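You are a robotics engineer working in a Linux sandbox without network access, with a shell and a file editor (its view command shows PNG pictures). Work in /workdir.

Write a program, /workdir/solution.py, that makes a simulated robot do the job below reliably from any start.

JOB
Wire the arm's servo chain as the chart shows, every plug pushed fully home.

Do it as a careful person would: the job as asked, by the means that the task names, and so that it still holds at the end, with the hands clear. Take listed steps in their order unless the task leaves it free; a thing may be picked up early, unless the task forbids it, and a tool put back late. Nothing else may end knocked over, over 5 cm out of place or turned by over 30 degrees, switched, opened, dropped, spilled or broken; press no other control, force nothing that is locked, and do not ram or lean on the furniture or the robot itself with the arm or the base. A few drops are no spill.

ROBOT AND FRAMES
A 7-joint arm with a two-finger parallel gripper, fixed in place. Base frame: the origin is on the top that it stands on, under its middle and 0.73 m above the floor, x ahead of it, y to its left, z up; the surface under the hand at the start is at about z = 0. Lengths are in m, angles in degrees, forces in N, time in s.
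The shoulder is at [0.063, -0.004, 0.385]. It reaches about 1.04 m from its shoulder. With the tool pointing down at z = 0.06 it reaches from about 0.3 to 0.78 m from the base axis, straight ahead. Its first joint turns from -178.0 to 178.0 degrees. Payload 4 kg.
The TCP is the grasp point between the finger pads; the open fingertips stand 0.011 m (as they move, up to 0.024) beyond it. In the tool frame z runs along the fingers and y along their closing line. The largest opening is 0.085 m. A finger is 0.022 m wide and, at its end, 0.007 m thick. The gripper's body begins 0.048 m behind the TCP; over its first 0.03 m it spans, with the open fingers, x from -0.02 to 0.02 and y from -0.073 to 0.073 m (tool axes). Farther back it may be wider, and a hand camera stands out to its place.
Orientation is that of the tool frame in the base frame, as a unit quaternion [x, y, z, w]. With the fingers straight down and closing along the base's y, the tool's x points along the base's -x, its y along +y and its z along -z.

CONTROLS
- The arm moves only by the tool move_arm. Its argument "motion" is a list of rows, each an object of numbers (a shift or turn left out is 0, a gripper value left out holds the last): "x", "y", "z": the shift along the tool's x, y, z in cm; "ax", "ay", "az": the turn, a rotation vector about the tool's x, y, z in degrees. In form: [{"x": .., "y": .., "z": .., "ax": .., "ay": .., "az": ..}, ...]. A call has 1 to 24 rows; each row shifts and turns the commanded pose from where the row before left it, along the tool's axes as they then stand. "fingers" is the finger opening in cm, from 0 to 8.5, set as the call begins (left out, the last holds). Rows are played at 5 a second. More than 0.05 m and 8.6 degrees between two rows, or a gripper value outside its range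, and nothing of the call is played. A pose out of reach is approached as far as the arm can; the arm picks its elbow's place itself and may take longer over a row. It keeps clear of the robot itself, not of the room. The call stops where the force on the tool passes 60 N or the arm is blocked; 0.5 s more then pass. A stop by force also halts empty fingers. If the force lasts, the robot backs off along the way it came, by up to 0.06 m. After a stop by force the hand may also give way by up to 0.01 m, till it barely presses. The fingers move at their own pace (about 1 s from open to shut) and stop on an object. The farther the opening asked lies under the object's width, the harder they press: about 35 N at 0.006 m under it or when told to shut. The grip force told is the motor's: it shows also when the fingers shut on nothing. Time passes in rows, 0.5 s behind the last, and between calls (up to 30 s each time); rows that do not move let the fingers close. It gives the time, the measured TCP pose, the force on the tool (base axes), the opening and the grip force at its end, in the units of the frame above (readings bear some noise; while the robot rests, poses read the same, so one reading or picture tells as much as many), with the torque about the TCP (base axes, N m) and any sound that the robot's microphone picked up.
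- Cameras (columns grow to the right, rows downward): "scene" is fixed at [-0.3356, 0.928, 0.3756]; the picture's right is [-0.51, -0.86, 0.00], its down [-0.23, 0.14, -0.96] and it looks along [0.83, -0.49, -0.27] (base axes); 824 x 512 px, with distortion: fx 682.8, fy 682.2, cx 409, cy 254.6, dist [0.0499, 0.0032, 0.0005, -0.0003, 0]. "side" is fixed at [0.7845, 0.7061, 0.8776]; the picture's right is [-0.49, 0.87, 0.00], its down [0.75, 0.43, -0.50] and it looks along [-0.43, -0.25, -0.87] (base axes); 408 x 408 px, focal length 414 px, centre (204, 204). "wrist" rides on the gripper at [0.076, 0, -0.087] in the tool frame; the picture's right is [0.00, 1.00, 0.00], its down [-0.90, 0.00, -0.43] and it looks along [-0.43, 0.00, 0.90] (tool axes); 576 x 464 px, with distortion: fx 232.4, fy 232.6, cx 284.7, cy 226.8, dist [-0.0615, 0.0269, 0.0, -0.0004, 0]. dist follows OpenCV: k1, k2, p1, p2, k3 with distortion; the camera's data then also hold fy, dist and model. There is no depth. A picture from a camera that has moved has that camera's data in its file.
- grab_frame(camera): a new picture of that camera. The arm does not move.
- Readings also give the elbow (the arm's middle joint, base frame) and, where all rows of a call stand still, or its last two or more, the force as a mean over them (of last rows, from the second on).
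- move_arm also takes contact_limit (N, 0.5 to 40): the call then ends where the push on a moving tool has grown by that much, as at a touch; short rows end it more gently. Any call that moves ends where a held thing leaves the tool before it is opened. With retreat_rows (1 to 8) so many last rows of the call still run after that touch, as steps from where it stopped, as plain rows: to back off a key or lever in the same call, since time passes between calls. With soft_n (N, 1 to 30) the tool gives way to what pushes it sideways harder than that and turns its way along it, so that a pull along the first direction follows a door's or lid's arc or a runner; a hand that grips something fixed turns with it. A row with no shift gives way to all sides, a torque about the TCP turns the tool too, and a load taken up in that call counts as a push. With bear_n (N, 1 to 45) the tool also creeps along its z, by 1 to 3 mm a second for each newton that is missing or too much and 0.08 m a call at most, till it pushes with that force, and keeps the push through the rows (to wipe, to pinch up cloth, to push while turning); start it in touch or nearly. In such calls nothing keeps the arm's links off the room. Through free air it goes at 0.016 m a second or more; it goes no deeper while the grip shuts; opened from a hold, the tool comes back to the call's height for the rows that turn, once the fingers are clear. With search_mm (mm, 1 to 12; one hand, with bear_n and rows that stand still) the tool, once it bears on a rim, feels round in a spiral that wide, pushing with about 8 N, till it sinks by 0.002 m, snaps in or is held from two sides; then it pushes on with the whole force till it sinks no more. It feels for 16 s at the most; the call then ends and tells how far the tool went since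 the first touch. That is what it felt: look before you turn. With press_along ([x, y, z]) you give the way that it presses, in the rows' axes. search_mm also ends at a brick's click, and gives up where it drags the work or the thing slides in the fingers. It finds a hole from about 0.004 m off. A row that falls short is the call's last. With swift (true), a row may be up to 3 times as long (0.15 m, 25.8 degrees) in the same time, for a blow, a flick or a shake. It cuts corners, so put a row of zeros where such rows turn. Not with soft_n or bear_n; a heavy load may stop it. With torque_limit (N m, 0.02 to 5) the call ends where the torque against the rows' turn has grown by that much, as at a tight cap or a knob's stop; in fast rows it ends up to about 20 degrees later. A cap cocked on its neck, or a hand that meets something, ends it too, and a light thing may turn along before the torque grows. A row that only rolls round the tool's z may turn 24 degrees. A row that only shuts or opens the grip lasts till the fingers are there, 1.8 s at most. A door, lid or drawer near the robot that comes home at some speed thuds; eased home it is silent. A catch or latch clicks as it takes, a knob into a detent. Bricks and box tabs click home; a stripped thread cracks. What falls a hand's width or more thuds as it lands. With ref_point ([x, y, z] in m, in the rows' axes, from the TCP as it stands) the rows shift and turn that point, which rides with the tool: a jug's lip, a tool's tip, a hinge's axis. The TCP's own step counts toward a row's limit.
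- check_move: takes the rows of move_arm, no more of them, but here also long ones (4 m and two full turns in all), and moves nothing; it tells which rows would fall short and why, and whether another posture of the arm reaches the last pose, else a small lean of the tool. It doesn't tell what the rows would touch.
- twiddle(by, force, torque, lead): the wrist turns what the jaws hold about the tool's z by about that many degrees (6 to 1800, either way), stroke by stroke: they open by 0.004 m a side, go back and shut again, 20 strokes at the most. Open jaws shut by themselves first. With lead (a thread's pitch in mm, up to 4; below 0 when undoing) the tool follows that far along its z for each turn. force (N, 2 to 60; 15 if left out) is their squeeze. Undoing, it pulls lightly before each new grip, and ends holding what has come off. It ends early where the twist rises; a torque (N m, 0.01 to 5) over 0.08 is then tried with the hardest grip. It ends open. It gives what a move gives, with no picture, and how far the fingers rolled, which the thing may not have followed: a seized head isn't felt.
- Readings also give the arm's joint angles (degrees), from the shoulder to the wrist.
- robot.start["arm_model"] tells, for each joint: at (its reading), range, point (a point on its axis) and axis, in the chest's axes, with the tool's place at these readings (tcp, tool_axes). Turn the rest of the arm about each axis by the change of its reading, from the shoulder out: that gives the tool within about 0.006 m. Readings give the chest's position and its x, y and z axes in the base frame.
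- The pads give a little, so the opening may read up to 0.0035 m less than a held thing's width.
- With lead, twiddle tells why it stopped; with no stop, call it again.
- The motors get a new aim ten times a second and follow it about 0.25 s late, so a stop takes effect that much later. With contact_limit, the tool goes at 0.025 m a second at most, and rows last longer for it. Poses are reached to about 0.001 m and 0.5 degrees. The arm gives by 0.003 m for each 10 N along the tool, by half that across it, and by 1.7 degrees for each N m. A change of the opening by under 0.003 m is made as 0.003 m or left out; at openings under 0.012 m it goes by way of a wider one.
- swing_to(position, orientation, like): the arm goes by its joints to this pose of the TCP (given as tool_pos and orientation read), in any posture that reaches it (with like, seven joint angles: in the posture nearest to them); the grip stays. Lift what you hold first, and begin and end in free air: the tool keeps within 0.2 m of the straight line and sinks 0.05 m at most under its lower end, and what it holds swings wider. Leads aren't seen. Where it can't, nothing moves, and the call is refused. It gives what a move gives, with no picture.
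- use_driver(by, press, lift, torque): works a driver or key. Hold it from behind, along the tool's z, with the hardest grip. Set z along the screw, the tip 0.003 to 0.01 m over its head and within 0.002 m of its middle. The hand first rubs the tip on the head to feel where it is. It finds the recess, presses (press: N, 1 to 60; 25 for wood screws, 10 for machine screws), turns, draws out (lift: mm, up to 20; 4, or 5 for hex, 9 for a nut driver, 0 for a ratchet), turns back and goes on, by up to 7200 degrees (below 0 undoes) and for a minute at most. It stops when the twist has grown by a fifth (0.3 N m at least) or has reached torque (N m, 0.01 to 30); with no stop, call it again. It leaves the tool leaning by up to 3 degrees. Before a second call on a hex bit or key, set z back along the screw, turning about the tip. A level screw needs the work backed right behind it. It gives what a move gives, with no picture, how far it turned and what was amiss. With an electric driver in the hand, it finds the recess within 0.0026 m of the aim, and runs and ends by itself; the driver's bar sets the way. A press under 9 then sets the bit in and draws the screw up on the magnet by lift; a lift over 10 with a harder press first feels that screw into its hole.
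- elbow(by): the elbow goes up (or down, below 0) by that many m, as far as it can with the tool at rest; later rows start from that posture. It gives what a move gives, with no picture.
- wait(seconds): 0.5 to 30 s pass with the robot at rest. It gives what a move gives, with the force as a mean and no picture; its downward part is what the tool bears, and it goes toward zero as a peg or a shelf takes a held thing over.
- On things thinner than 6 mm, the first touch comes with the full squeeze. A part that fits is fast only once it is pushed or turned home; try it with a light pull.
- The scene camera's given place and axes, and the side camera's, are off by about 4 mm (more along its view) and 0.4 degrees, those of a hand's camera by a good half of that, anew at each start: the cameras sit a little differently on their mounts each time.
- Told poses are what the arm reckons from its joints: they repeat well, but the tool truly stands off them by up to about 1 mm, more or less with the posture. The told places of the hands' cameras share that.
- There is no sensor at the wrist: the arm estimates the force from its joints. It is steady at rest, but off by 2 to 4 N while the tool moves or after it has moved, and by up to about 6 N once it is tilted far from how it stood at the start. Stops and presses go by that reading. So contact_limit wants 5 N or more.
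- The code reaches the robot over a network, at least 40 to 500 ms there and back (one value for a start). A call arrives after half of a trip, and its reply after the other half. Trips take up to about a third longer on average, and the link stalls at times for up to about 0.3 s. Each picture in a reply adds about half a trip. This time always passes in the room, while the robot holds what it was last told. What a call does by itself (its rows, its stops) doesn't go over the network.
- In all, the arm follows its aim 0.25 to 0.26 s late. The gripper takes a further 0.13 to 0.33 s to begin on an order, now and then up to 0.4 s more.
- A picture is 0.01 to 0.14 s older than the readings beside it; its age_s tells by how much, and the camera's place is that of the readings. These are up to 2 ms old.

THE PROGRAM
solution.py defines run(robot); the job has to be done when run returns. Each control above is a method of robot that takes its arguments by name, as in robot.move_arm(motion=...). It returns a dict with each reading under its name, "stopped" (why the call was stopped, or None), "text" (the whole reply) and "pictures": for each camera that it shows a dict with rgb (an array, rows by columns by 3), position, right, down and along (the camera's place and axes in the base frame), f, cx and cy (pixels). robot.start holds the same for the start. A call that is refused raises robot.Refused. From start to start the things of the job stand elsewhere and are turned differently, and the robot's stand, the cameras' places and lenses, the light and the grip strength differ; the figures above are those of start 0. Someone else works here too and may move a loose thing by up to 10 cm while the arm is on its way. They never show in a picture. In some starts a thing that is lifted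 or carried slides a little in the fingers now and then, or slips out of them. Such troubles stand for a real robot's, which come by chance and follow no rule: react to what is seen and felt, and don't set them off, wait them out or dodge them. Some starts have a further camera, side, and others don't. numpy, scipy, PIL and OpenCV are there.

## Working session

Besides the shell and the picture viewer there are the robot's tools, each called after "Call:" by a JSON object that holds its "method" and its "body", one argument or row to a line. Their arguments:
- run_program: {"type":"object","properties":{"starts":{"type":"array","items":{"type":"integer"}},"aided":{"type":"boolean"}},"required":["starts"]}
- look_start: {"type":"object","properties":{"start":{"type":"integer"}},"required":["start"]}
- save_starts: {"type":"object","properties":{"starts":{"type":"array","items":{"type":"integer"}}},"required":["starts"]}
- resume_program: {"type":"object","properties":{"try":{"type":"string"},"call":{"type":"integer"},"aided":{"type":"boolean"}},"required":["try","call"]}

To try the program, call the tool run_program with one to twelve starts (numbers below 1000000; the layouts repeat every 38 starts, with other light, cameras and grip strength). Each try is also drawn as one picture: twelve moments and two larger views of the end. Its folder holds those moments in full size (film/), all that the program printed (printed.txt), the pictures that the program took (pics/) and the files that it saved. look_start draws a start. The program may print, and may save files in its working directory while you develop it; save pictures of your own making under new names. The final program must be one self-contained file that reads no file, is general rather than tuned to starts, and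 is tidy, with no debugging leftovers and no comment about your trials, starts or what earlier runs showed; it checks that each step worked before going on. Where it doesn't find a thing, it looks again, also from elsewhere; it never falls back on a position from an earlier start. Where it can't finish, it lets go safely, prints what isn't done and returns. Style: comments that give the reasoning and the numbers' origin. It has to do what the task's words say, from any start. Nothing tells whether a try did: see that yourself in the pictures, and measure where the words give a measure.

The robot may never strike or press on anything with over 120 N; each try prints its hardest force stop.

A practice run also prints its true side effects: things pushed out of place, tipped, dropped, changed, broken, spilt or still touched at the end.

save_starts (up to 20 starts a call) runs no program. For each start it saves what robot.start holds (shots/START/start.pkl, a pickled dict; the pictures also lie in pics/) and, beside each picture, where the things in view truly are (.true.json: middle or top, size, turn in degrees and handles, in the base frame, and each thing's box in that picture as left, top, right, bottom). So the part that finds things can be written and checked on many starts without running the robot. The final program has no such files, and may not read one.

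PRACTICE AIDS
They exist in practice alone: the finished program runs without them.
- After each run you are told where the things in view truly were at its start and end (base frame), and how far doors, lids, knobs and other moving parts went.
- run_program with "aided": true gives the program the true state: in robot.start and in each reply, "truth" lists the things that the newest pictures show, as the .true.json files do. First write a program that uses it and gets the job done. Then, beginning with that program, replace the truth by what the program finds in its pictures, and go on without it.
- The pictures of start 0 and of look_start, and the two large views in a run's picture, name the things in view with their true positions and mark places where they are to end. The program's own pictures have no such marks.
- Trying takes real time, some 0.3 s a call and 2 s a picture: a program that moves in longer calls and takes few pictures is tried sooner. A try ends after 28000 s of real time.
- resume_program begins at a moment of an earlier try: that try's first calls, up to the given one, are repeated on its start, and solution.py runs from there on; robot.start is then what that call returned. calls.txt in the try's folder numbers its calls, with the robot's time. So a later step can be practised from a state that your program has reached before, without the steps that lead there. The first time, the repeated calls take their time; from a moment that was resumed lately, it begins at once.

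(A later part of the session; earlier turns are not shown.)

```bash
cd /workdir && cat src/a_*.py src/b_*.py src/c_*.py
```

```text
"""Wire the servo chain: the red lead from the battery's DC to the controller's DC, then
white leads from BUS to 1 IN, 1 OUT to 2 IN, 2 OUT to 3 IN and 3 OUT to 4 IN.

The program finds the rail of modules, measures its sockets and reads the servos'
numbers. Before every plug it looks over the bench again, finds the plugs and follows
their cables in 3D, so that it knows which two belong together and what lies in the
fingers' way. It takes a plug from above, pushes it in level till it snaps, and checks.
The chart sets no order, so the leads are taken such that no loop covers a loose plug.
At the end the plugs are pushed once more, and each cable is followed between its sockets.

Units are m, N and rad. After the rail is found, all places are in the rail's frame:
its origin is on the bench under the battery's socket, x points out of the modules'
faces, y along the rail towards the servos, z up.
"""
import collections
import functools
import itertools
from dataclasses import dataclass, replace

import cv2
import numpy as np
from scipy import ndimage, optimize, special
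from scipy.spatial import distance
from scipy.spatial.transform import Rotation

# The rail's own sizes, as rectified pictures of the hand camera show them.
MODULE_Y = np.array([0.0, 0.105, 0.213, 0.315, 0.417, 0.519])  # battery, controller, servos
MODULE_WIDTH = np.array([0.060, 0.075, 0.064, 0.064, 0.064, 0.064])
MODULE_DEPTH = 0.042
MODULE_TOP = 0.073
RAIL_FRONT = 0.014  # of its foot plate
RAIL_MIDDLE = 0.26
RAIL_HALF = 0.32  # half of its length
SOCKET_Z = 0.042
# The battery has one socket; the controller has DC and BUS, and each servo IN and OUT.
SOCKET_Y = np.concatenate([[0.0], (MODULE_Y[1:, None] + [-0.017, 0.017]).ravel()])
DC_SOCKETS = (0, 1)
BUS_SOCKET = 2

# A lead's own sizes, from the same pictures and from the fingers' opening on it.
BODY_HALF = np.array([0.013, 0.008, 0.0075])  # of a plug: along its axis, across, up
NOSE = {"white": 0.013, "red": 0.010}  # the length that goes into the socket
SLEEVE_END = 0.021  # from the body's middle to where the cable leaves
CABLE_RADIUS = 0.002
CABLE_LENGTH = 0.335

UP = np.array([0.0, 0.0, 1.0])


class Trouble(Exception):
    """A step failed in a way that the program cannot mend."""


def heading(angle):
    """Level unit vectors for angles about z."""
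    return np.stack([np.cos(angle), np.sin(angle), np.zeros_like(angle)], axis=-1)


def wrap(angle):
    """The same angle between -pi and pi."""
    return (angle + np.pi) % (2 * np.pi) - np.pi


def ramp(value, low, high):
    """0 at low, 1 at high, straight in between."""
    return np.clip((value - low) / (high - low), 0.0, 1.0)


def grid(*axes):
    """All combinations of the values along these axes, one to a row."""
    return np.stack(np.meshgrid(*axes, indexing="ij"), axis=-1).reshape(-1, len(axes))


def spread(reach, step):
    """Evenly spaced values from -reach to reach."""
    count = int(round(reach / step))
    return step * np.arange(-count, count + 1)


def placed(poses, points):
    """Points of a model, shape (m, 3), put at level poses (x, y, angle), shape (..., 3)."""
    poses = np.asarray(poses, float)[..., None, :]
    cos, sin = np.cos(poses[..., 2]), np.sin(poses[..., 2])
    x = poses[..., 0] + cos * points[:, 0] - sin * points[:, 1]
    y = poses[..., 1] + sin * points[:, 0] + cos * points[:, 1]
    return np.stack([x, y, np.broadcast_to(points[:, 2], x.shape)], axis=-1)


def seen_from(poses, points):
    """The inverse of placed: points in the frames of level poses."""
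    poses = np.asarray(poses, float)[..., None, :]
    cos, sin = np.cos(poses[..., 2]), np.sin(poses[..., 2])
    dx, dy = points[:, 0] - poses[..., 0], points[:, 1] - poses[..., 1]
    x, y = cos * dx + sin * dy, cos * dy - sin * dx
    return np.stack([x, y, np.broadcast_to(points[:, 2], x.shape)], axis=-1)


def turn_z(angle):
    """The matrix of a turn about z."""
    return Rotation.from_rotvec(angle * UP).as_matrix()


# ---------------------------------------------------------------------------- pictures

# Half of the outline of the gripper in the hand camera, fingers wide open, with a margin
# for the camera's mount: (column - cx) / f and (row - cy) / f, from the middle outwards.
HAND_OUTLINE = np.array([(0.0, 0.66), (0.29, 0.64), (0.44, 0.70), (0.47, 0.58), (0.32, 0.30),
                         (0.32, 0.11), (0.45, 0.11), (0.68, 0.33), (1.08, 0.43), (1.50, 0.80),
                         (1.50, 1.50), (0.0, 1.50)])


class View:
    """A picture with its camera, in the frame whose base pose is `frame` (x, y, angle).

    `mount` corrects the told camera: a shift and a rotation vector in its own axes.
    """

    def __init__(self, picture, frame=(0.0, 0.0, 0.0), mount=np.zeros(6), on_hand=True):
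        self.rgb = np.asarray(picture["rgb"], np.float32)
        told = Rotation.from_matrix([picture["right"], picture["down"], picture["along"]])
        position = np.asarray(picture["position"], float) + told.as_matrix().T @ mount[:3]
        self.position = seen_from(frame, position[None])[0]
        self.axes = (Rotation.from_rotvec(mount[3:]) * told).as_matrix() @ turn_z(frame[2])
        self.focal = np.array([picture["f"], picture.get("fy", picture["f"])])
        self.centre = np.array([picture["cx"], picture["cy"]])
        self.dist = np.asarray(picture.get("dist", np.zeros(5)), float)
        self.clear = np.ones(self.rgb.shape[:2], np.float32)  # 0 where the gripper shows
        if on_hand:
            for side in (-1, 1):
                outline = HAND_OUTLINE * (side, 1) * self.focal + self.centre
                cv2.fillPoly(self.clear, [outline.round().astype(np.int32)], 0.0)

    def project(self, points):
        """Pixels (column, row) of points; those behind the camera land far outside."""
        local = (np.asarray(points) - self.position) @ self.axes.T
        depth = np.maximum(local[..., 2], 1e-4)
        x, y = np.clip(local[..., 0] / depth, -3, 3), np.clip(local[..., 1] / depth, -3, 3)
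        k1, k2, p1, p2, k3 = self.dist
        r2 = x * x + y * y
        radial = 1 + r2 * (k1 + r2 * (k2 + r2 * k3))
        column = x * radial + 2 * p1 * x * y + p2 * (r2 + 2 * x * x)
        row = y * radial + p1 * (r2 + 2 * y * y) + 2 * p2 * x * y
        pixels = np.stack([column, row], axis=-1) * self.focal + self.centre
        return np.where(local[..., 2:] > 1e-3, pixels, -1e4)

    def sample(self, image, points):
        """The values of an image of this view at points, 0 outside the picture."""
        pixels = self.project(points).astype(np.float32)
        flat = pixels.reshape(-1, 2)
        count = len(flat)
        width = 1024  # remap takes no map with a side over 32767
        flat = np.pad(flat, ((0, -count % width), (0, 0))).reshape(-1, width, 2)
        values = cv2.remap(image, flat, None, cv2.INTER_LINEAR)
        layers = image.shape[2:]
        return values.reshape(-1, *layers)[:count].reshape(pixels.shape[:-1] + layers)


def plane(origin, across, down, columns, rows):
    """Points of a flat patch: origin + columns[i] * across + rows[j] * down, at [j, i]."""
    return (np.asarray(origin, float) + columns[None, :, None] * np.asarray(across, float)
            + rows[:, None, None] * np.asarray(down, float))


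# ---------------------------------------------------------------------------- the rail

def hue_layers(view):
    """How yellow, blue, colourless and green each pixel is, and whether it is in view.

    Shares of the pixel's brightness are used, so that shade and sun count alike. The
    palest things are taken as white, against the camera's colour cast.
    """
    rgb = cv2.GaussianBlur(view.rgb, (0, 0), 1.0)
    paleness = rgb.min(axis=-1)
    white = np.median(rgb[paleness >= np.percentile(paleness, 97)], axis=0) + 1
    red, green, blue = np.moveaxis(rgb * white.mean() / white, -1, 0)
    total = red + green + blue + 30  # the 30 keeps the grain of black things colourless
    # The battery's top has 0.12 to 0.25 by the glare on it, the bench up to 0.05.
    yellow = ramp((np.minimum(red, green) - blue) / total, 0.06, 0.12)
    bluish = ramp((blue - red) / total, 0.08, 0.18) * ramp((blue - green) / total, 0.02, 0.07)
    bench = ramp((green - red) / total, 0.015, 0.05) * ramp((green - blue) / total, -0.01, 0.02)
    bench *= 1 - yellow
    grey = (1 - bench) * (1 - yellow) * (1 - bluish)
    layers = np.dstack([yellow, bluish, grey, bench]) * view.clear[..., None]
    return layers.astype(np.float32)


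def rail_score(views, layers, poses):
    """How well the rail at each pose explains the pictures; up to 1 for each.

    The chart shows the same row of colours, but only the real row has the bench in front
    of it over its whole length.
    """
    def block(module):
        return grid(spread(0.016, 0.016) - MODULE_DEPTH / 2,
                    MODULE_Y[module] + spread(0.4, 0.2) * MODULE_WIDTH[module],
                    [SOCKET_Z, MODULE_TOP])

    # The points of each hue, and the share of them below which a pose counts for nothing.
    parts = [(block(0), 0.3), (block(1), 0.3),
             (np.vstack([block(module)[::5] for module in range(2, 6)]), 0.5),
             (grid([0.04, 0.09, 0.14], np.linspace(0.0, 0.5, 8), [0.0]), 0.45)]
    total = np.zeros(len(poses))
    for view, layer in zip(views, layers):
        shares = []
        for index, (part, least) in enumerate(parts):
            points = placed(poses, part)
            found = view.sample(np.ascontiguousarray(layer[..., index]), points).sum(axis=1)
            visible = view.sample(view.clear, points).sum(axis=1)
            # Servos and bench that are out of the picture count half.
            benefit = 0.5 * (len(part) - visible) if index >= 2 else 0.0
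            shares.append(ramp((found + benefit) / len(part), least, 0.9))
        total += np.prod(shares, axis=0)
    return total


def find_rail(views, least):
    """The rail's rough base pose (x, y, angle) from its colours; None if it scores too little."""
    layers = [hue_layers(view) for view in views]
    axis = spread(1.0, 0.008)  # all that the arm could reach
    floor = plane((0, 0, MODULE_TOP), (1, 0, 0), (0, 1, 0), axis, axis)
    yellow = sum(view.sample(layer, floor)[..., 0] for view, layer in zip(views, layers))
    yellow = ndimage.uniform_filter(yellow, 4)
    seeds = floor[yellow > 0.6][:, :2]
    if not len(seeds):
        return None
    seeds = seeds[np.argsort(-yellow[yellow > 0.6])[:1500]]
    angles = np.radians(np.arange(0, 360, 4.0))
    poses = np.column_stack([np.repeat(seeds, len(angles), axis=0), np.tile(angles, len(seeds))])
    poses[:, :2] += MODULE_DEPTH / 2 * heading(poses[:, 2])[:, :2]
    # The blue top beside the yellow one weeds out most poses cheaply.
    middle = placed(poses, np.array([[-MODULE_DEPTH / 2, MODULE_Y[1], MODULE_TOP]]))[:, 0]
    blue = sum(view.sample(layer, middle)[:, 1] for view, layer in zip(views, layers))
    poses = poses[blue > 0.5]
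    if not len(poses):
        return None
    best = poses[np.argmax(rail_score(views, layers, poses))]
    poses = best + grid(spread(0.015, 0.003), spread(0.015, 0.003), np.radians(spread(5, 0.5)))
    score = rail_score(views, layers, poses)
    if score.max() < least:
        return None
    return poses[score > 0.95 * score.max()].mean(axis=0)


FACE_PIXEL = 0.0005


def socket_template(round_hole):
    """A socket's pale 21 x 16 mm plate with its dark hole, and 2 mm of the face round it."""
    y, z = np.abs(np.meshgrid(spread(0.0125, FACE_PIXEL), spread(0.010, FACE_PIXEL)))
    plate = ramp(np.maximum(y - 0.0105, z - 0.008), 0.0005, -0.0005)
    hole = np.hypot(y, z) - 0.0032 if round_hole else np.maximum(y - 0.0065, z - 0.0045)
    return cv2.GaussianBlur((plate * ramp(hole, -0.0005, 0.0005)).astype(np.float32), (0, 0), 1.2)


class FaceMap:
    """How much each place of the modules' face plane looks like a socket in one view."""

    def __init__(self, view, y_range=(-0.06, 0.60), z_reach=0.04):
        self.view = view
        self.y = np.arange(*y_range, FACE_PIXEL)
        self.z = SOCKET_Z + spread(z_reach, FACE_PIXEL)
        points = plane((0, 0, 0), (0, 1, 0), UP, self.y, self.z)
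        # The plates are pale in all three colours, the yellow, blue and black faces are not.
        pale = view.sample(view.rgb, points).min(axis=-1)
        hidden = view.sample(view.clear, points) < 0.99
        self.match = []
        for round_hole in (False, True):
            template = socket_template(round_hole)
            margins = [(side // 2, side // 2) for side in template.shape]
            match = np.pad(cv2.matchTemplate(pale, template, cv2.TM_CCOEFF_NORMED), margins)
            match[ndimage.maximum_filter(hidden, template.shape)] = 0.0
            self.match.append(match)

    def likeness(self, socket, points):
        """The match where the rays to these supposed places of a socket cut the plane."""
        eye = self.view.position
        cut = eye + (points - eye) * (eye[0] / (eye[0] - points[..., :1]))
        index = [(cut[..., 2] - self.z[0]) / FACE_PIXEL, (cut[..., 1] - self.y[0]) / FACE_PIXEL]
        return ndimage.map_coordinates(self.match[socket in DC_SOCKETS], index, order=1)

    def peak(self, socket, near, reach):
        """The best match within reach of a supposed place, or None if it is a poor one."""
        match = self.match[socket in DC_SOCKETS]
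        eye = self.view.position
        cut = eye + (near - eye) * (eye[0] / (eye[0] - near[0]))
        inside = np.outer(np.abs(self.z - cut[2]) <= reach, np.abs(self.y - cut[1]) <= reach)
        row, column = np.unravel_index(np.argmax(match * inside), match.shape)
        if not inside[row, column] or match[row, column] < 0.6:
            return None
        around = match[row - 1:row + 2, column - 1:column + 2]
        if around.max() > match[row, column] or around.min() <= 0:
            return None

        def vertex(before, middle, after):
            """Where the parabola through three values peaks."""
            return 0.5 * (before - after) / min(before - 2 * middle + after, -1e-6) * FACE_PIXEL

        y, z = self.y[column] + vertex(*around[1]), self.z[row] + vertex(*around[:, 1])
        return np.array([0.0, y, z])


def socket_point(socket):
    return np.array([0.0, SOCKET_Y[socket], SOCKET_Z])


def measure_rail(pictures, rough):
    """The rail's exact base pose and the hand camera's mount error, or None.

    The pictures are taken with the hand turned both ways, so an error of the mount
    shifts the sockets differently in each and can be told from a shift of the rail.
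    """
    sockets = np.array([socket_point(k) for k in range(len(SOCKET_Y))])
    frame = np.asarray(rough, float)
    for reach in (0.024, 0.004):  # the colours place the rail to about 0.02 m
        faces = [FaceMap(View(picture, frame)) for picture in pictures]
        # Shifts of both ends of the rail out of the plane, and of the whole along it.
        ends = grid(*[spread(reach, reach / 12)] * 3)
        poses = np.column_stack([ends[:, 0], ends[:, 2], (ends[:, 0] - ends[:, 1]) / SOCKET_Y[-1]])
        supposed = placed(poses, sockets)
        score = sum(np.maximum(face.likeness(k, supposed[:, k]), 0) ** 2
                    for face in faces for k in range(len(sockets)))
        best = poses[np.argmax(score)]
        frame = np.append(placed(frame, best[None] * (1, 1, 0))[0, :2], frame[2] + best[2])
    sightings = []
    for picture in pictures:
        face = FaceMap(View(picture, frame))
        peaks = {k: face.peak(k, point, 0.005) for k, point in enumerate(sockets)}
        found = [k for k, peak in peaks.items() if peak is not None]
        if found:
            pixels = face.view.project(np.array([peaks[k] for k in found]))
            sightings.append((dict(picture, rgb=np.zeros((1, 1, 3))), found, pixels))
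    seen = {k for _, found, _ in sightings for k in found}
    # A row shifted by one socket or one servo would leave those at its ends unseen.
    if len(sightings) < 3 or len(seen) < len(sockets) - 2 or not seen & set(DC_SOCKETS):
        return None

    def misfit(unknown):
        """In units of half a pixel, and of the 2 mm and 0.004 rad that a mount is off by."""
        pose, mount = unknown[:3], unknown[3:]
        errors = [View(picture, pose, mount, on_hand=False).project(sockets[found]) - pixels
                  for picture, found, pixels in sightings]
        return np.append(np.vstack(errors) / 0.5, mount / np.repeat([0.002, 0.004], 3))

    guess = np.append(frame, np.zeros(6))
    fit = optimize.least_squares(misfit, guess, loss="soft_l1", x_scale=0.001)
    return fit.x[:3], fit.x[3:]


# The numbers on the servos' tops as pen strokes, in mm to the right and down from the middle.
DIGIT_STROKES = {
    1: [[(-7, -7), (0, -11), (0, 11)], [(-7, 11), (7, 11)]],
    2: [[(-7, -7), (-4, -11), (3, -11), (6, -7), (5, -2), (-5, 7), (-7, 11), (7, 11)]],
    3: [[(-7, -7), (-4, -11), (3, -11), (6, -7), (4, -2), (-2, 0), (5, 2), (7, 6), (4, 11),
         (-4, 11), (-7, 7)]],
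    4: [[(4, 12), (4, -11), (2, -11), (-8, 5), (9, 5)]],
}


def read_servo_numbers(views):
    """The servos' numbers in the order in which they stand, or None if unreadable."""
    templates = []
    for strokes in DIGIT_STROKES.values():
        image = np.zeros((33, 25), np.uint8)
        cv2.polylines(image, [np.array(s, np.int32) + (12, 16) for s in strokes], False, 255, 3)
        templates.append(cv2.GaussianBlur(image.astype(np.float32), (0, 0), 1.2))
    likeness = np.zeros((4, 4))
    for servo, middle in enumerate(MODULE_Y[2:]):
        # The number stands on the top's left half, beside the horn.
        points = plane((-MODULE_DEPTH / 2, middle - 0.017, MODULE_TOP), (0, 1, 0), (1, 0, 0),
                       spread(0.016, 0.001), spread(0.020, 0.001))
        for view in views:
            if view.sample(view.clear, points).min() > 0.99:
                patch = view.sample(view.rgb, points).mean(axis=-1)
                match = [cv2.matchTemplate(patch, template, cv2.TM_CCOEFF_NORMED).max()
                         for template in templates]
                likeness[servo] = np.maximum(likeness[servo], match)
    servos, digits = optimize.linear_sum_assignment(-likeness)
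    # Three clear numbers settle the fourth.
    if np.sort(likeness[servos, digits])[1] < 0.6:
        return None
    return [int(digit) + 1 for digit in digits]
```

```bash
cd /workdir && cat src/d_*.py src/e_*.py
```

```text
# ---------------------------------------------------------------------------- the plugs

def lead_evidence(view):
    """For each colour of lead, two layers: how much a pixel looks like it, and counts."""
    red, green, blue = np.moveaxis(np.log(cv2.GaussianBlur(view.rgb, (0, 0), 0.6) + 10), -1, 0)
    side = 2 * int(0.025 * view.focal[0] / view.position[2]) + 1
    square = np.ones((side, side), np.uint8)

    def above_ground(image):
        """What stands out from its surroundings and is under 50 mm wide."""
        smooth = cv2.GaussianBlur(image, (0, 0), 2.0)
        return image - cv2.morphologyEx(smooth, cv2.MORPH_OPEN, square)

    # Differences of logarithms depend neither on the light nor on a colour cast.
    # The red lead is 0.8 to 1.1 redder than the bench, a white one 0.3, a brown floor 0.45.
    redder = red - green - np.percentile(red - green, 15)
    is_red = ramp(redder, 0.45, 0.8) * ramp(above_ground(redder), 0.1, 0.25)
    near_red = cv2.dilate(is_red, np.ones((5, 5), np.uint8))
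    # Paler and less green than the bench: 0.3 on a plug's top, 0.17 on its shaded side.
    pale = ramp(above_ground((red + blue) / 2 - 0.8 * green), 0.07, 0.2)
    is_white = pale * (1 - near_red)
    # Where a lead of the other colour shows, it may hide this one. The blurred edge of a
    # red plug is pale too, but only a white cable across it is brighter in blue.
    over_red = np.maximum(is_white, pale * (1 - is_red) * ramp(above_ground(blue), 0.3, 0.5))
    return {"white": np.dstack([is_white, view.clear * (1 - near_red)]),
            "red": np.dstack([is_red, view.clear * (1 - over_red)])}


class Evidence:
    """What several views of the same still scene say about leads of one colour."""

    def __init__(self, views, colour):
        self.views, self.colour = views, colour
        self.layers = [lead_evidence(view)[colour] for view in views]

    def at(self, points):
        """Likeness and weight at points, a row for each view; the pale rail tells nothing."""
        values = []
        for view, layers in zip(self.views, self.layers):
            found = view.sample(layers, points)
            if self.colour == "white":
                eye = view.position
                foot = eye + (points - eye) * (eye[2] / (eye[2] - points[..., 2:]))
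                past_ends = np.abs(foot[..., 1] - RAIL_MIDDLE) > RAIL_HALF
                found[..., 1] *= (foot[..., 0] > RAIL_FRONT) | past_ends
            values.append(found)
        return np.moveaxis(np.array(values), -1, 0)

    def solid(self, points):
        """The likeness in the view that speaks most against a lead at each point."""
        likeness, weight = self.at(points)
        return (1 - (1 - likeness) * weight).min(axis=0)


@dataclass(eq=False)
class Plug:
    colour: str
    pose: np.ndarray  # of the body's middle, as a tool's pose; its x points to the cable
    fit: float = 1.0  # how clearly the pictures show it
    socket: int = None  # that it sits in

    @property
    def axes(self):
        return tool_axes(self.pose) @ FINGERS_DOWN

    def point(self, along):
        """The point on its axis that is so far from the middle towards the cable."""
        return self.pose[:3] + np.multiply.outer(along, self.axes[:, 0])


def outside_box(eyes, rays, middle, axes, half):
    """How far each ray passes outside a box (below 0: through it), by separating axes."""
    rays, offsets = rays @ axes, (eyes - middle) @ axes
    gaps = []
    for i, j in ((0, 1), (1, 2), (2, 0)):
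        a, b = rays[:, i], rays[:, j]
        reach = half[i] * np.abs(b) + half[j] * np.abs(a)
        gap = np.abs(offsets[:, i] * b - offsets[:, j] * a) - reach
        gaps.append(gap / (np.hypot(a, b) + 1e-9))
    return np.max(gaps, axis=0)


class Outline:
    """The rays of all views round one place, to compare a plug's outline with."""

    # A plug's body, sleeve and nose: each box's place along the axis, and its half size.
    BOXES = [(0.0, BODY_HALF), (0.017, (0.004, 0.0035, 0.0035)), (-0.0195, (0.0065, 0.006, 0.004))]
    GLARE = 0.0004  # by so much a bright thing looks wider on each side

    def __init__(self, evidence, middle, pixel):
        self.colour = evidence.colour
        square = grid(spread(0.032, pixel), spread(0.032, pixel), [0.0])
        points = middle + square[np.linalg.norm(square, axis=1) < 0.032]
        likeness, weight = evidence.at(points)
        view, point = np.nonzero(weight > 0.5)
        self.likeness = likeness[view, point]
        self.eyes = np.array([v.position for v in evidence.views])[view]
        self.rays = points[point] - self.eyes
        self.rays /= np.linalg.norm(self.rays, axis=1, keepdims=True)
        self.area = pixel ** 2

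    def gaps(self, pose, rays=slice(None)):
        """How far the rays pass outside the body with its sleeve, and outside the nose."""
        plug = Plug(self.colour, pose)
        eyes, ways, axes = self.eyes[rays], self.rays[rays], plug.axes
        body, sleeve, nose = (outside_box(eyes, ways, plug.point(along), axes, half)
                              for along, half in self.BOXES)
        return np.minimum(body, sleeve), nose

    def near(self, pose, reach=0.004):
        """The rays within reach of the outline. The metal nose is now bright, now dark."""
        gap, nose = self.gaps(pose)
        return gap, (gap < reach) & ((nose > 0.001) | (gap < 0) | (self.colour == "red"))

    def contrast(self, pose):
        """How much more the inside of the outline looks like a lead than its surroundings."""
        gap, near = self.near(pose)
        inside, around = self.likeness[near & (gap < -0.001)], self.likeness[near & (gap > 0.0015)]
        if min(len(inside), len(around)) * self.area < 1.5e-4:  # half of what one view gives
            return 0.0
        return inside.mean() - 0.7 * around.mean()

    def fitted(self, pose, flat=False):
        """The pose near this one whose outline runs along the most edges.

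        Where another white thing touches the plug in a view, there is no edge, and that
        stretch pulls neither way. With `flat` the plug is taken to lie on the bench.
        """
        free = [0, 1, 3] if flat else list(range(6))
        unit = np.repeat([0.001, 0.07], 3)[free]  # each moves a corner by about 1 mm
        lying = np.array([0, 0, BODY_HALF[2], 0, 0, 0])

        def posed(scaled):
            whole = lying.copy()
            whole[free] = scaled * unit
            return whole

        scaled = pose[free] / unit
        for blur in (0.0018, 0.001):
            rays = np.nonzero(self.near(posed(scaled), 3.5 * blur)[1])[0]
            likeness = self.likeness[rays]

            def misfit(scaled, rays=rays, likeness=likeness, blur=blur):
                gap = (self.gaps(posed(scaled), rays)[0] - self.GLARE) / blur
                edges = (likeness - 0.5) @ (-gap * np.exp(-gap ** 2 / 2))
                holes = (1 - likeness) @ special.expit(-3 * gap - 3)
                # Height and tilt show only faintly, so they are drawn towards lying flat.
                unusual = (posed(scaled) - lying)[[2, 4, 5]] / (0.01, 0.12, 0.08)
                return (holes - edges) * self.area / 0.001 ** 2 + unusual @ unusual

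            scaled = optimize.minimize(misfit, scaled, method="L-BFGS-B",
                                       options={"maxiter": 12, "eps": 0.01, "ftol": 1e-4}).x
        pose = posed(scaled)
        return np.concatenate([pose[:3], wrap(pose[3:])])

    def plug_near(self, pose):
        """The plug near this pose. Nearly all lie flat, and so they are fitted best."""
        flat = self.fitted(pose, flat=True)
        if self.contrast(flat) < 0.92:  # what a well fitted plug in the open gives
            free = self.fitted(pose)
            again = self.fitted(free, flat=True)
            flat = max(flat, again, key=self.contrast)
            if self.contrast(free) > self.contrast(flat) + 0.05:
                return Plug(self.colour, free, self.contrast(free))
        return Plug(self.colour, flat, self.contrast(flat))


def plug_at(evidence, seed):
    """The plug with its middle near this point, or None."""
    outline = Outline(evidence, seed, 0.0015)
    yaws = np.radians(np.arange(0, 180, 15))
    best = max((np.array([*seed, yaw, 0, 0]) for yaw in yaws), key=outline.contrast)
    if outline.contrast(best) < 0.3:
        return None
    ways = [outline.plug_near(best + (0, 0, 0, turn, 0, 0)) for turn in (0, np.pi)]
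    if max(plug.fit for plug in ways) < 0.55:  # cables side by side stay under this
        return None
    # The end that a cable leaves from is the tail: 60 mm of it cost 1, of bare bench 40.
    costs = [Trace(evidence, plug, 0.06, beam=100).cost[-1].min() for plug in ways]
    plug = ways[np.argmin(np.array(costs) - 20 * np.array([plug.fit for plug in ways]))]
    return plug if min(costs) < 12 and plug.fit > 0.55 else None


def distinct(plugs):
    """Of plugs in the same place, the one in a socket or else the clearest."""
    kept = []
    for plug in sorted(plugs, key=lambda plug: (plug.socket is None, -plug.fit)):
        # Two bodies cannot be closer than their width; one in a socket may stand out a little.
        rooms = [0.014 if other.socket is None else 0.02 for other in kept]
        gaps = [np.linalg.norm(plug.pose[:3] - other.pose[:3]) for other in kept]
        if np.all(np.greater(gaps, rooms)):
            kept.append(plug)
    return kept


def standing_out(evidence, plug):
    """How far a plug stands out of its socket: as far as all views see its back corners.

    Another plug behind it makes it look longer in some views, but never in all.
    """
    gaps = np.arange(0.0, NOSE[plug.colour], 0.00025)
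    corners = plug.point(BODY_HALF[0]) + grid([0.0], [-0.0055, 0.0055], [-0.005, 0.005])
    solid = evidence.solid(corners + gaps[:, None, None] * (1, 0, 0)).min(axis=1)
    return gaps[np.argmax(np.append(solid[:-1] < 0.5, True))]


def find_plugs(evidence):
    """The plugs of the evidence's colour that lie in the open, as far as a survey sees."""
    heights = np.array([0.0075, 0.016, 0.025, 0.034, 0.043])  # from the bench to the sockets
    xs, ys = np.arange(0.015, 0.42, 0.002), np.arange(-0.13, 0.72, 0.002)
    points = grid(xs, ys, heights).reshape(len(xs), len(ys), len(heights), 3)
    seen = evidence.at(points)[1].sum(axis=0)
    # Only a plug's body is solid over 10 mm in all views that see the place.
    solid = ndimage.uniform_filter(evidence.solid(points) * (seen > 0.9), (5, 5, 1))
    # More views, a wider blob and a lower place make the likelier middle.
    rank = (solid + 0.3 * ndimage.uniform_filter(solid, (5, 5, 1)) - 2 * heights
            + 0.1 * np.minimum(seen, 2))
    peaks = (solid > 0.75) & (rank == ndimage.maximum_filter(rank, (7, 7, 3)))
    plugs = []
    for seed in points[peaks][np.argsort(-rank[peaks])][:40]:
        if all(np.linalg.norm((seed - plug.pose[:3])[:2]) > 0.012 for plug in plugs):
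            plugs += filter(None, [plug_at(evidence, seed)])
    return plugs


# ---------------------------------------------------------------------------- the cables

TRACE_STEP = 0.005
UNPAIRED = 25.0  # the cost of a plug left without a mate; a cable costs 7 to 25


class Trace:
    """The likeliest ways that a cable takes from a plug, by a beam search in 3D."""

    # Turns to the side and up in one step; the tightest is a bend of 10 mm radius.
    TURNS = np.radians(grid([-28, -16, -7, 0, 7, 16, 28], [-16, -6, 0, 6, 16]))
    # A state is (x, y, z, yaw, slope); those that differ by less than this are of one kind.
    KIND = (0.0025, 0.0025, 0.004, 0.25, 0.35)

    def __init__(self, evidence, plug, length=CABLE_LENGTH / 2 + 2 * TRACE_STEP, beam=500):
        state = np.array([[*plug.point(SLEEVE_END), plug.pose[3], -plug.pose[4]]])
        self.states, self.cost, self.parent = [state], [np.zeros(1)], [np.zeros(1, int)]
        bending = 0.25 * (self.TURNS ** 2).sum(axis=1) / np.radians(16) ** 2
        for _ in range(round(length / TRACE_STEP)):
            angles = (state[:, None, 3:] + self.TURNS).reshape(-1, 2)
            parent = np.repeat(np.arange(len(state)), len(self.TURNS))
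            points = state[parent, :3] + TRACE_STEP * self.direction(angles)
            likeness, weight = evidence.at(points)
            # A place that no view sees costs as much as a faint stretch of cable.
            unlike = (-np.log(0.04 + 0.96 * likeness) * weight).sum(axis=0)
            unlike = (unlike + 0.15) / (weight.sum(axis=0) + 0.15)
            # A cable sags, but sinks below the bench only past its edge, 0.24 m out or more.
            x, _, z = points.T
            height = np.abs(z) + np.maximum(CABLE_RADIUS - z, 0) * np.where(x < 0.24, 400, 10)
            cost = self.cost[-1][parent] + np.tile(bending, len(state)) + unlike + height
            state = np.column_stack([points, angles])
            # Keep the best of each kind, or near copies of one way crowd out the others.
            order = np.argsort(cost)[:12 * beam]
            kinds = np.round(state[order] / self.KIND) @ 1000.0 ** np.arange(-2, 3)
            keep = order[np.sort(np.unique(kinds, return_index=True)[1])[:beam]]
            state = state[keep]
            self.states.append(state)
            self.cost.append(cost[keep])
            self.parent.append(parent[keep])

    @staticmethod
    def direction(angles):
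        return heading(angles[:, 0]) * np.cos(angles[:, 1:]) + UP * np.sin(angles[:, 1:])

    def path(self, step, index):
        """The points from the plug to one state of one step."""
        points = []
        for k in range(step, -1, -1):
            points.append(self.states[k][index, :3])
            index = self.parent[k][index]
        return np.array(points[::-1])

    def joined(self, other):
        """The cost and the points of the best cable that goes on to the other trace's plug.

        All cables are equally long. That tells them apart where they run side by side.
        """
        best = np.inf, None
        whole = round(CABLE_LENGTH / TRACE_STEP)
        for steps in range(whole - 4, whole + 5):
            mine, theirs = steps // 2, steps - steps // 2
            # The two halves should meet to 2 mm and 0.3 rad.
            ends = [np.column_stack([s[:, :3] / 0.002, sign * self.direction(s[:, 3:]) / 0.3])
                    for s, sign in ((self.states[mine], 1), (other.states[theirs], -1))]
            cost = (distance.cdist(*ends, "sqeuclidean") + 0.5 * (steps - whole) ** 2
                    + self.cost[mine][:, None] + other.cost[theirs])
            i, j = np.unravel_index(np.argmin(cost), cost.shape)
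            if cost[i, j] < best[0]:
                best = cost[i, j], np.vstack([self.path(mine, i), other.path(theirs, j)[-2::-1]])
        return best


@dataclass(eq=False)
class Lead:
    plugs: tuple
    cable: np.ndarray  # from the first plug's sleeve to the second's
    cost: float

    def cable_from(self, plug):
        return self.cable if plug is self.plugs[0] else self.cable[::-1]

    def mate(self, plug):
        return self.plugs[plug is self.plugs[0]]

    @property
    def sockets(self):
        return {plug.socket for plug in self.plugs} - {None}

    @property
    def middle(self):
        """The point half way between its plugs."""
        return (self.plugs[0].pose[:3] + self.plugs[1].pose[:3]) / 2

    def crosses(self, other):
        return distance.cdist(self.cable[:, :2], other.cable[:, :2]).min() < TRACE_STEP

    def lies_like(self, other):
        ends = ([plug.pose[:3] for plug in lead.plugs] for lead in (self, other))
        return distance.cdist(*ends).min(axis=1).max() < 0.006


def pair_up(evidence, plugs, known):
    """The leads that explain the plugs best, taken all together.

    Where two readings are about as good, a lead that was known to lie so keeps its ends.
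    """
    traces = [Trace(evidence, plug) for plug in plugs]
    leads, costs = {}, {}
    for i, j in itertools.combinations(range(len(plugs)), 2):
        cost, cable = traces[i].joined(traces[j])
        lead = leads[i, j] = Lead((plugs[i], plugs[j]), cable, cost)
        costs[i, j] = cost - 10 * any(lead.lies_like(other) for other in known)

    @functools.cache
    def best(rest):
        if not rest:
            return 0.0, []
        first, others = rest[0], rest[1:]
        cost, pairs = best(others)
        # What is in a socket is a plug for certain, and has a mate somewhere.
        choices = [(cost + UNPAIRED * (1 if plugs[first].socket is None else 2), pairs)]
        for other in others:
            cost, pairs = best(tuple(k for k in others if k != other))
            choices.append((cost + costs[first, other], pairs + [(first, other)]))
        return min(choices)

    return [leads[pair] for pair in best(tuple(range(len(plugs))))[1]]


def find_mate(evidence, plug):
    """The plug at the far end of this one's cable, or None. It may be half hidden."""
    trace = Trace(evidence, plug, CABLE_LENGTH + 2 * TRACE_STEP)
    poses = []
    for states, cost in zip(trace.states[-5:], trace.cost[-5:]):
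        x, y, z, yaw, _ = states[np.argmin(cost)]
        sleeve = np.array([x, y, max(z, BODY_HALF[2]), yaw + np.pi, 0, 0])
        poses.append(shifted(sleeve, SLEEVE_END * heading(yaw)))
    outline = Outline(evidence, poses[2][:3], 0.0015)
    mate = max((outline.plug_near(pose) for pose in poses), key=lambda mate: mate.fit)
    return mate if mate.fit > 0.45 else None


def find_leads(evidence, seated, known, count):
    """The plugs of the evidence's colour, and at most `count` leads that join them."""
    def single():
        return [plug for plug in plugs if not any(plug in lead.plugs for lead in leads)]

    plugs = distinct(seated + find_plugs(evidence))
    leads = pair_up(evidence, plugs, known)
    if len(leads) < count:
        plugs = distinct(plugs + list(filter(None, (find_mate(evidence, p) for p in single()))))
        leads = pair_up(evidence, plugs, known)
    leads = sorted(leads, key=lambda lead: (not lead.sockets, lead.cost))[:count]
    # Pale patches of the rail fit by up to 0.7, so a plug with no cable must be a clear one.
    rest = [plug for plug in single() if plug.fit > 0.75]
    if len(leads) == count - 1 and len(rest) == 2:
        # The last two belong together, even if their cable runs where it cannot be seen.
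        cost, cable = Trace(evidence, rest[0]).joined(Trace(evidence, rest[1]))
        leads, rest = leads + [Lead(tuple(rest), cable, min(cost, 2 * UNPAIRED))], []
    return [plug for lead in leads for plug in lead.plugs] + rest, leads


# ---------------------------------------------------------------------------- the arm

# A pose of the tool is (x, y, z, yaw, pitch, roll). At zero angles the fingers point down
# and the camera is on the +x side. Pitch leans the hand towards the camera's side, and
# roll then leans it about the level line that a held plug lies along.
FINGERS_DOWN = np.diag([1.0, -1.0, -1.0])
CAMERA_IN_TOOL = np.array([0.076, 0.0, -0.087])
WIDE_OPEN = 0.085
NARROW = 0.026  # an opening that fits between the plugs of neighbouring sockets
CLEAR_HEIGHT = 0.19  # with the TCP this high, the leaning hand passes over modules and loops
ROW_KEYS = ("x", "y", "z", "ax", "ay", "az")
MOST_ROWS = 24


def tool_axes(pose):
    """The tool's x, y and z at a pose, as columns."""
    return Rotation.from_euler("ZXY", [pose[3], pose[5], pose[4]]).as_matrix() @ FINGERS_DOWN


def shifted(pose, shift):
    return np.concatenate([pose[:3] + shift, pose[3:]])


def camera_pose(eye, yaw=0.0, pitch=0.0):
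    """The tool pose that puts the hand camera at eye."""
    pose = np.array([*eye, yaw, pitch, 0.0])
    return shifted(pose, -tool_axes(pose) @ CAMERA_IN_TOOL)


class Arm:
    """Moves the tool between poses of the working frame and keeps the last readings."""

    def __init__(self, robot):
        self.robot = robot
        self.frame = np.zeros(3)
        self.mount = np.zeros(6)
        self.reply = robot.start
        self.heard = []
        model = robot.start["arm_model"]
        points = np.array(model["point"])
        self.shoulder_in_base = points[1] + robot.start["chest position"]
        self.hand_length = np.linalg.norm(points[5] - model["tcp"])
        # 12 mm short of a straight elbow, where the arm still follows well in all directions.
        self.stretch = (np.linalg.norm(points[3] - points[1])
                        + np.linalg.norm(points[5] - points[3]) - 0.012)
        self.goal = np.zeros(6)  # `pose` counts the yaw's whole turns from the goal's
        self.goal = self.pose

    def use_frame(self, frame):
        """Work in the frame at this base pose from now on."""
        in_base = placed(self.frame, self.goal[None, :3])
        yaw = self.goal[3] + self.frame[2] - frame[2]
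        self.goal = np.array([*seen_from(frame, in_base)[0], yaw, *self.goal[4:]])
        self.frame = np.asarray(frame, float)
        # Count the yaw's whole turns as the last joint does, to keep it off its stops.
        ahead = np.radians(self.reply["joint angles"][6]) - self.last_joint(self.goal)
        self.goal[3] += ahead - wrap(ahead)

    @property
    def pose(self):
        """The measured pose; `goal` is the commanded one, which the next rows start from."""
        position = seen_from(self.frame, np.array([self.reply["tool_pos"]]))[0]
        axes = turn_z(-self.frame[2]) @ Rotation.from_quat(self.reply["orientation"]).as_matrix()
        yaw, roll, pitch = Rotation.from_matrix(axes @ FINGERS_DOWN).as_euler("ZXY")
        return np.array([*position, self.goal[3] + wrap(yaw - self.goal[3]), pitch, roll])

    @property
    def force(self):
        return turn_z(-self.frame[2]) @ self.reply["ft_force"]

    @property
    def opening(self):
        return self.reply["grip_width"]

    @property
    def shoulder(self):
        return seen_from(self.frame, self.shoulder_in_base[None])[0]

    def overreach(self, pose):
        """By how much a pose lies beyond the arm's stretch (below 0: within it)."""
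        wrist = pose[:3] - self.hand_length * tool_axes(pose)[:, 2]
        return np.linalg.norm(wrist - self.shoulder) - self.stretch

    def last_joint(self, pose):
        """The last joint's angle with the elbow on top: the yaw less the arm's bearing."""
        x, y, _ = pose[:3] - self.shoulder
        return pose[3] - np.arctan2(y, x)

    def reaches(self, pose):
        """Whether the arm gets to a pose with its last joint 10 degrees short of its stops."""
        return self.overreach(pose) <= 0 and abs(self.last_joint(pose)) < np.radians(165)

    def drawn_in(self, pose):
        """The pose, shifted level towards the shoulder as far as it takes to reach it."""
        while self.overreach(pose) > 0:
            inward = (self.shoulder - pose[:3]) * (1, 1, 0)
            pose = shifted(pose, 0.005 * inward / np.linalg.norm(inward))
        return pose

    def move(self, *poses, step=0.04, fingers=None, contact_limit=None, rest=0, pressing=False):
        """Go through the poses in straight lines; False if the arm was stopped.

        Rows are relative, so small errors add up. Unless the arm is `pressing` and gives
        way, a part of what it is off by is therefore taken into account.
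        """
        rows, here = [], self.goal
        for pose in poses:
            change = pose - here
            # A row may hold 0.05 m and 8.6 degrees.
            length, angle = np.linalg.norm(change[:3]), np.abs(change[3:]).sum()
            count = int(max(length / step, angle / np.radians(8))) + 1
            for _ in range(count):
                axes, there = tool_axes(here), here + change / count
                shift = 100 * axes.T @ (there - here)[:3]
                turn = Rotation.from_matrix(axes.T @ tool_axes(there)).as_rotvec(degrees=True)
                rows.append(dict(zip(ROW_KEYS, map(float, [*shift, *turn]))))
                here = there
        rows += [{"x": 0.0}] * rest
        options = {}
        if fingers is not None:
            options["fingers"] = float(100 * fingers)
        if contact_limit is not None:
            options["contact_limit"] = contact_limit
        self.heard = []
        for first in range(0, len(rows), MOST_ROWS):
            self.reply = self.robot.move_arm(motion=rows[first:first + MOST_ROWS], **options)
            lines = self.reply["text"].splitlines()
            self.heard += [line for line in lines if line.startswith("heard")]
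            if self.reply["stopped"]:
                self.goal = self.pose
                return False
        self.goal = here
        if poses and not pressing:
            self.goal = here + 0.3 * (self.pose - here)
        return True

    def raise_elbow(self):
        """The elbow wanders to one side as the hand goes to and fro; put it back on top."""
        for _ in range(4):
            low = self.reply["elbow"][2]
            self.reply = self.robot.elbow(by=0.3)
            if self.reply["elbow"][2] < low + 0.01:
                break

    def grip(self, opening):
        return self.move(fingers=opening, rest=1)

    def withdraw(self):
        """Let go of anything held and rise, gently, to above the modules."""
        self.goal = self.pose
        self.grip(np.clip(self.opening, NARROW, WIDE_OPEN))
        self.move(shifted(self.goal, max(CLEAR_HEIGHT - self.goal[2], 0.0) * UP), contact_limit=10)

    def hears(self, sound):
        return any(sound in line for line in self.heard)

    def picture(self):
        return self.robot.grab_frame(camera="wrist")["pictures"]["wrist"]

    def look(self):
        return View(self.picture(), self.frame, self.mount)
```

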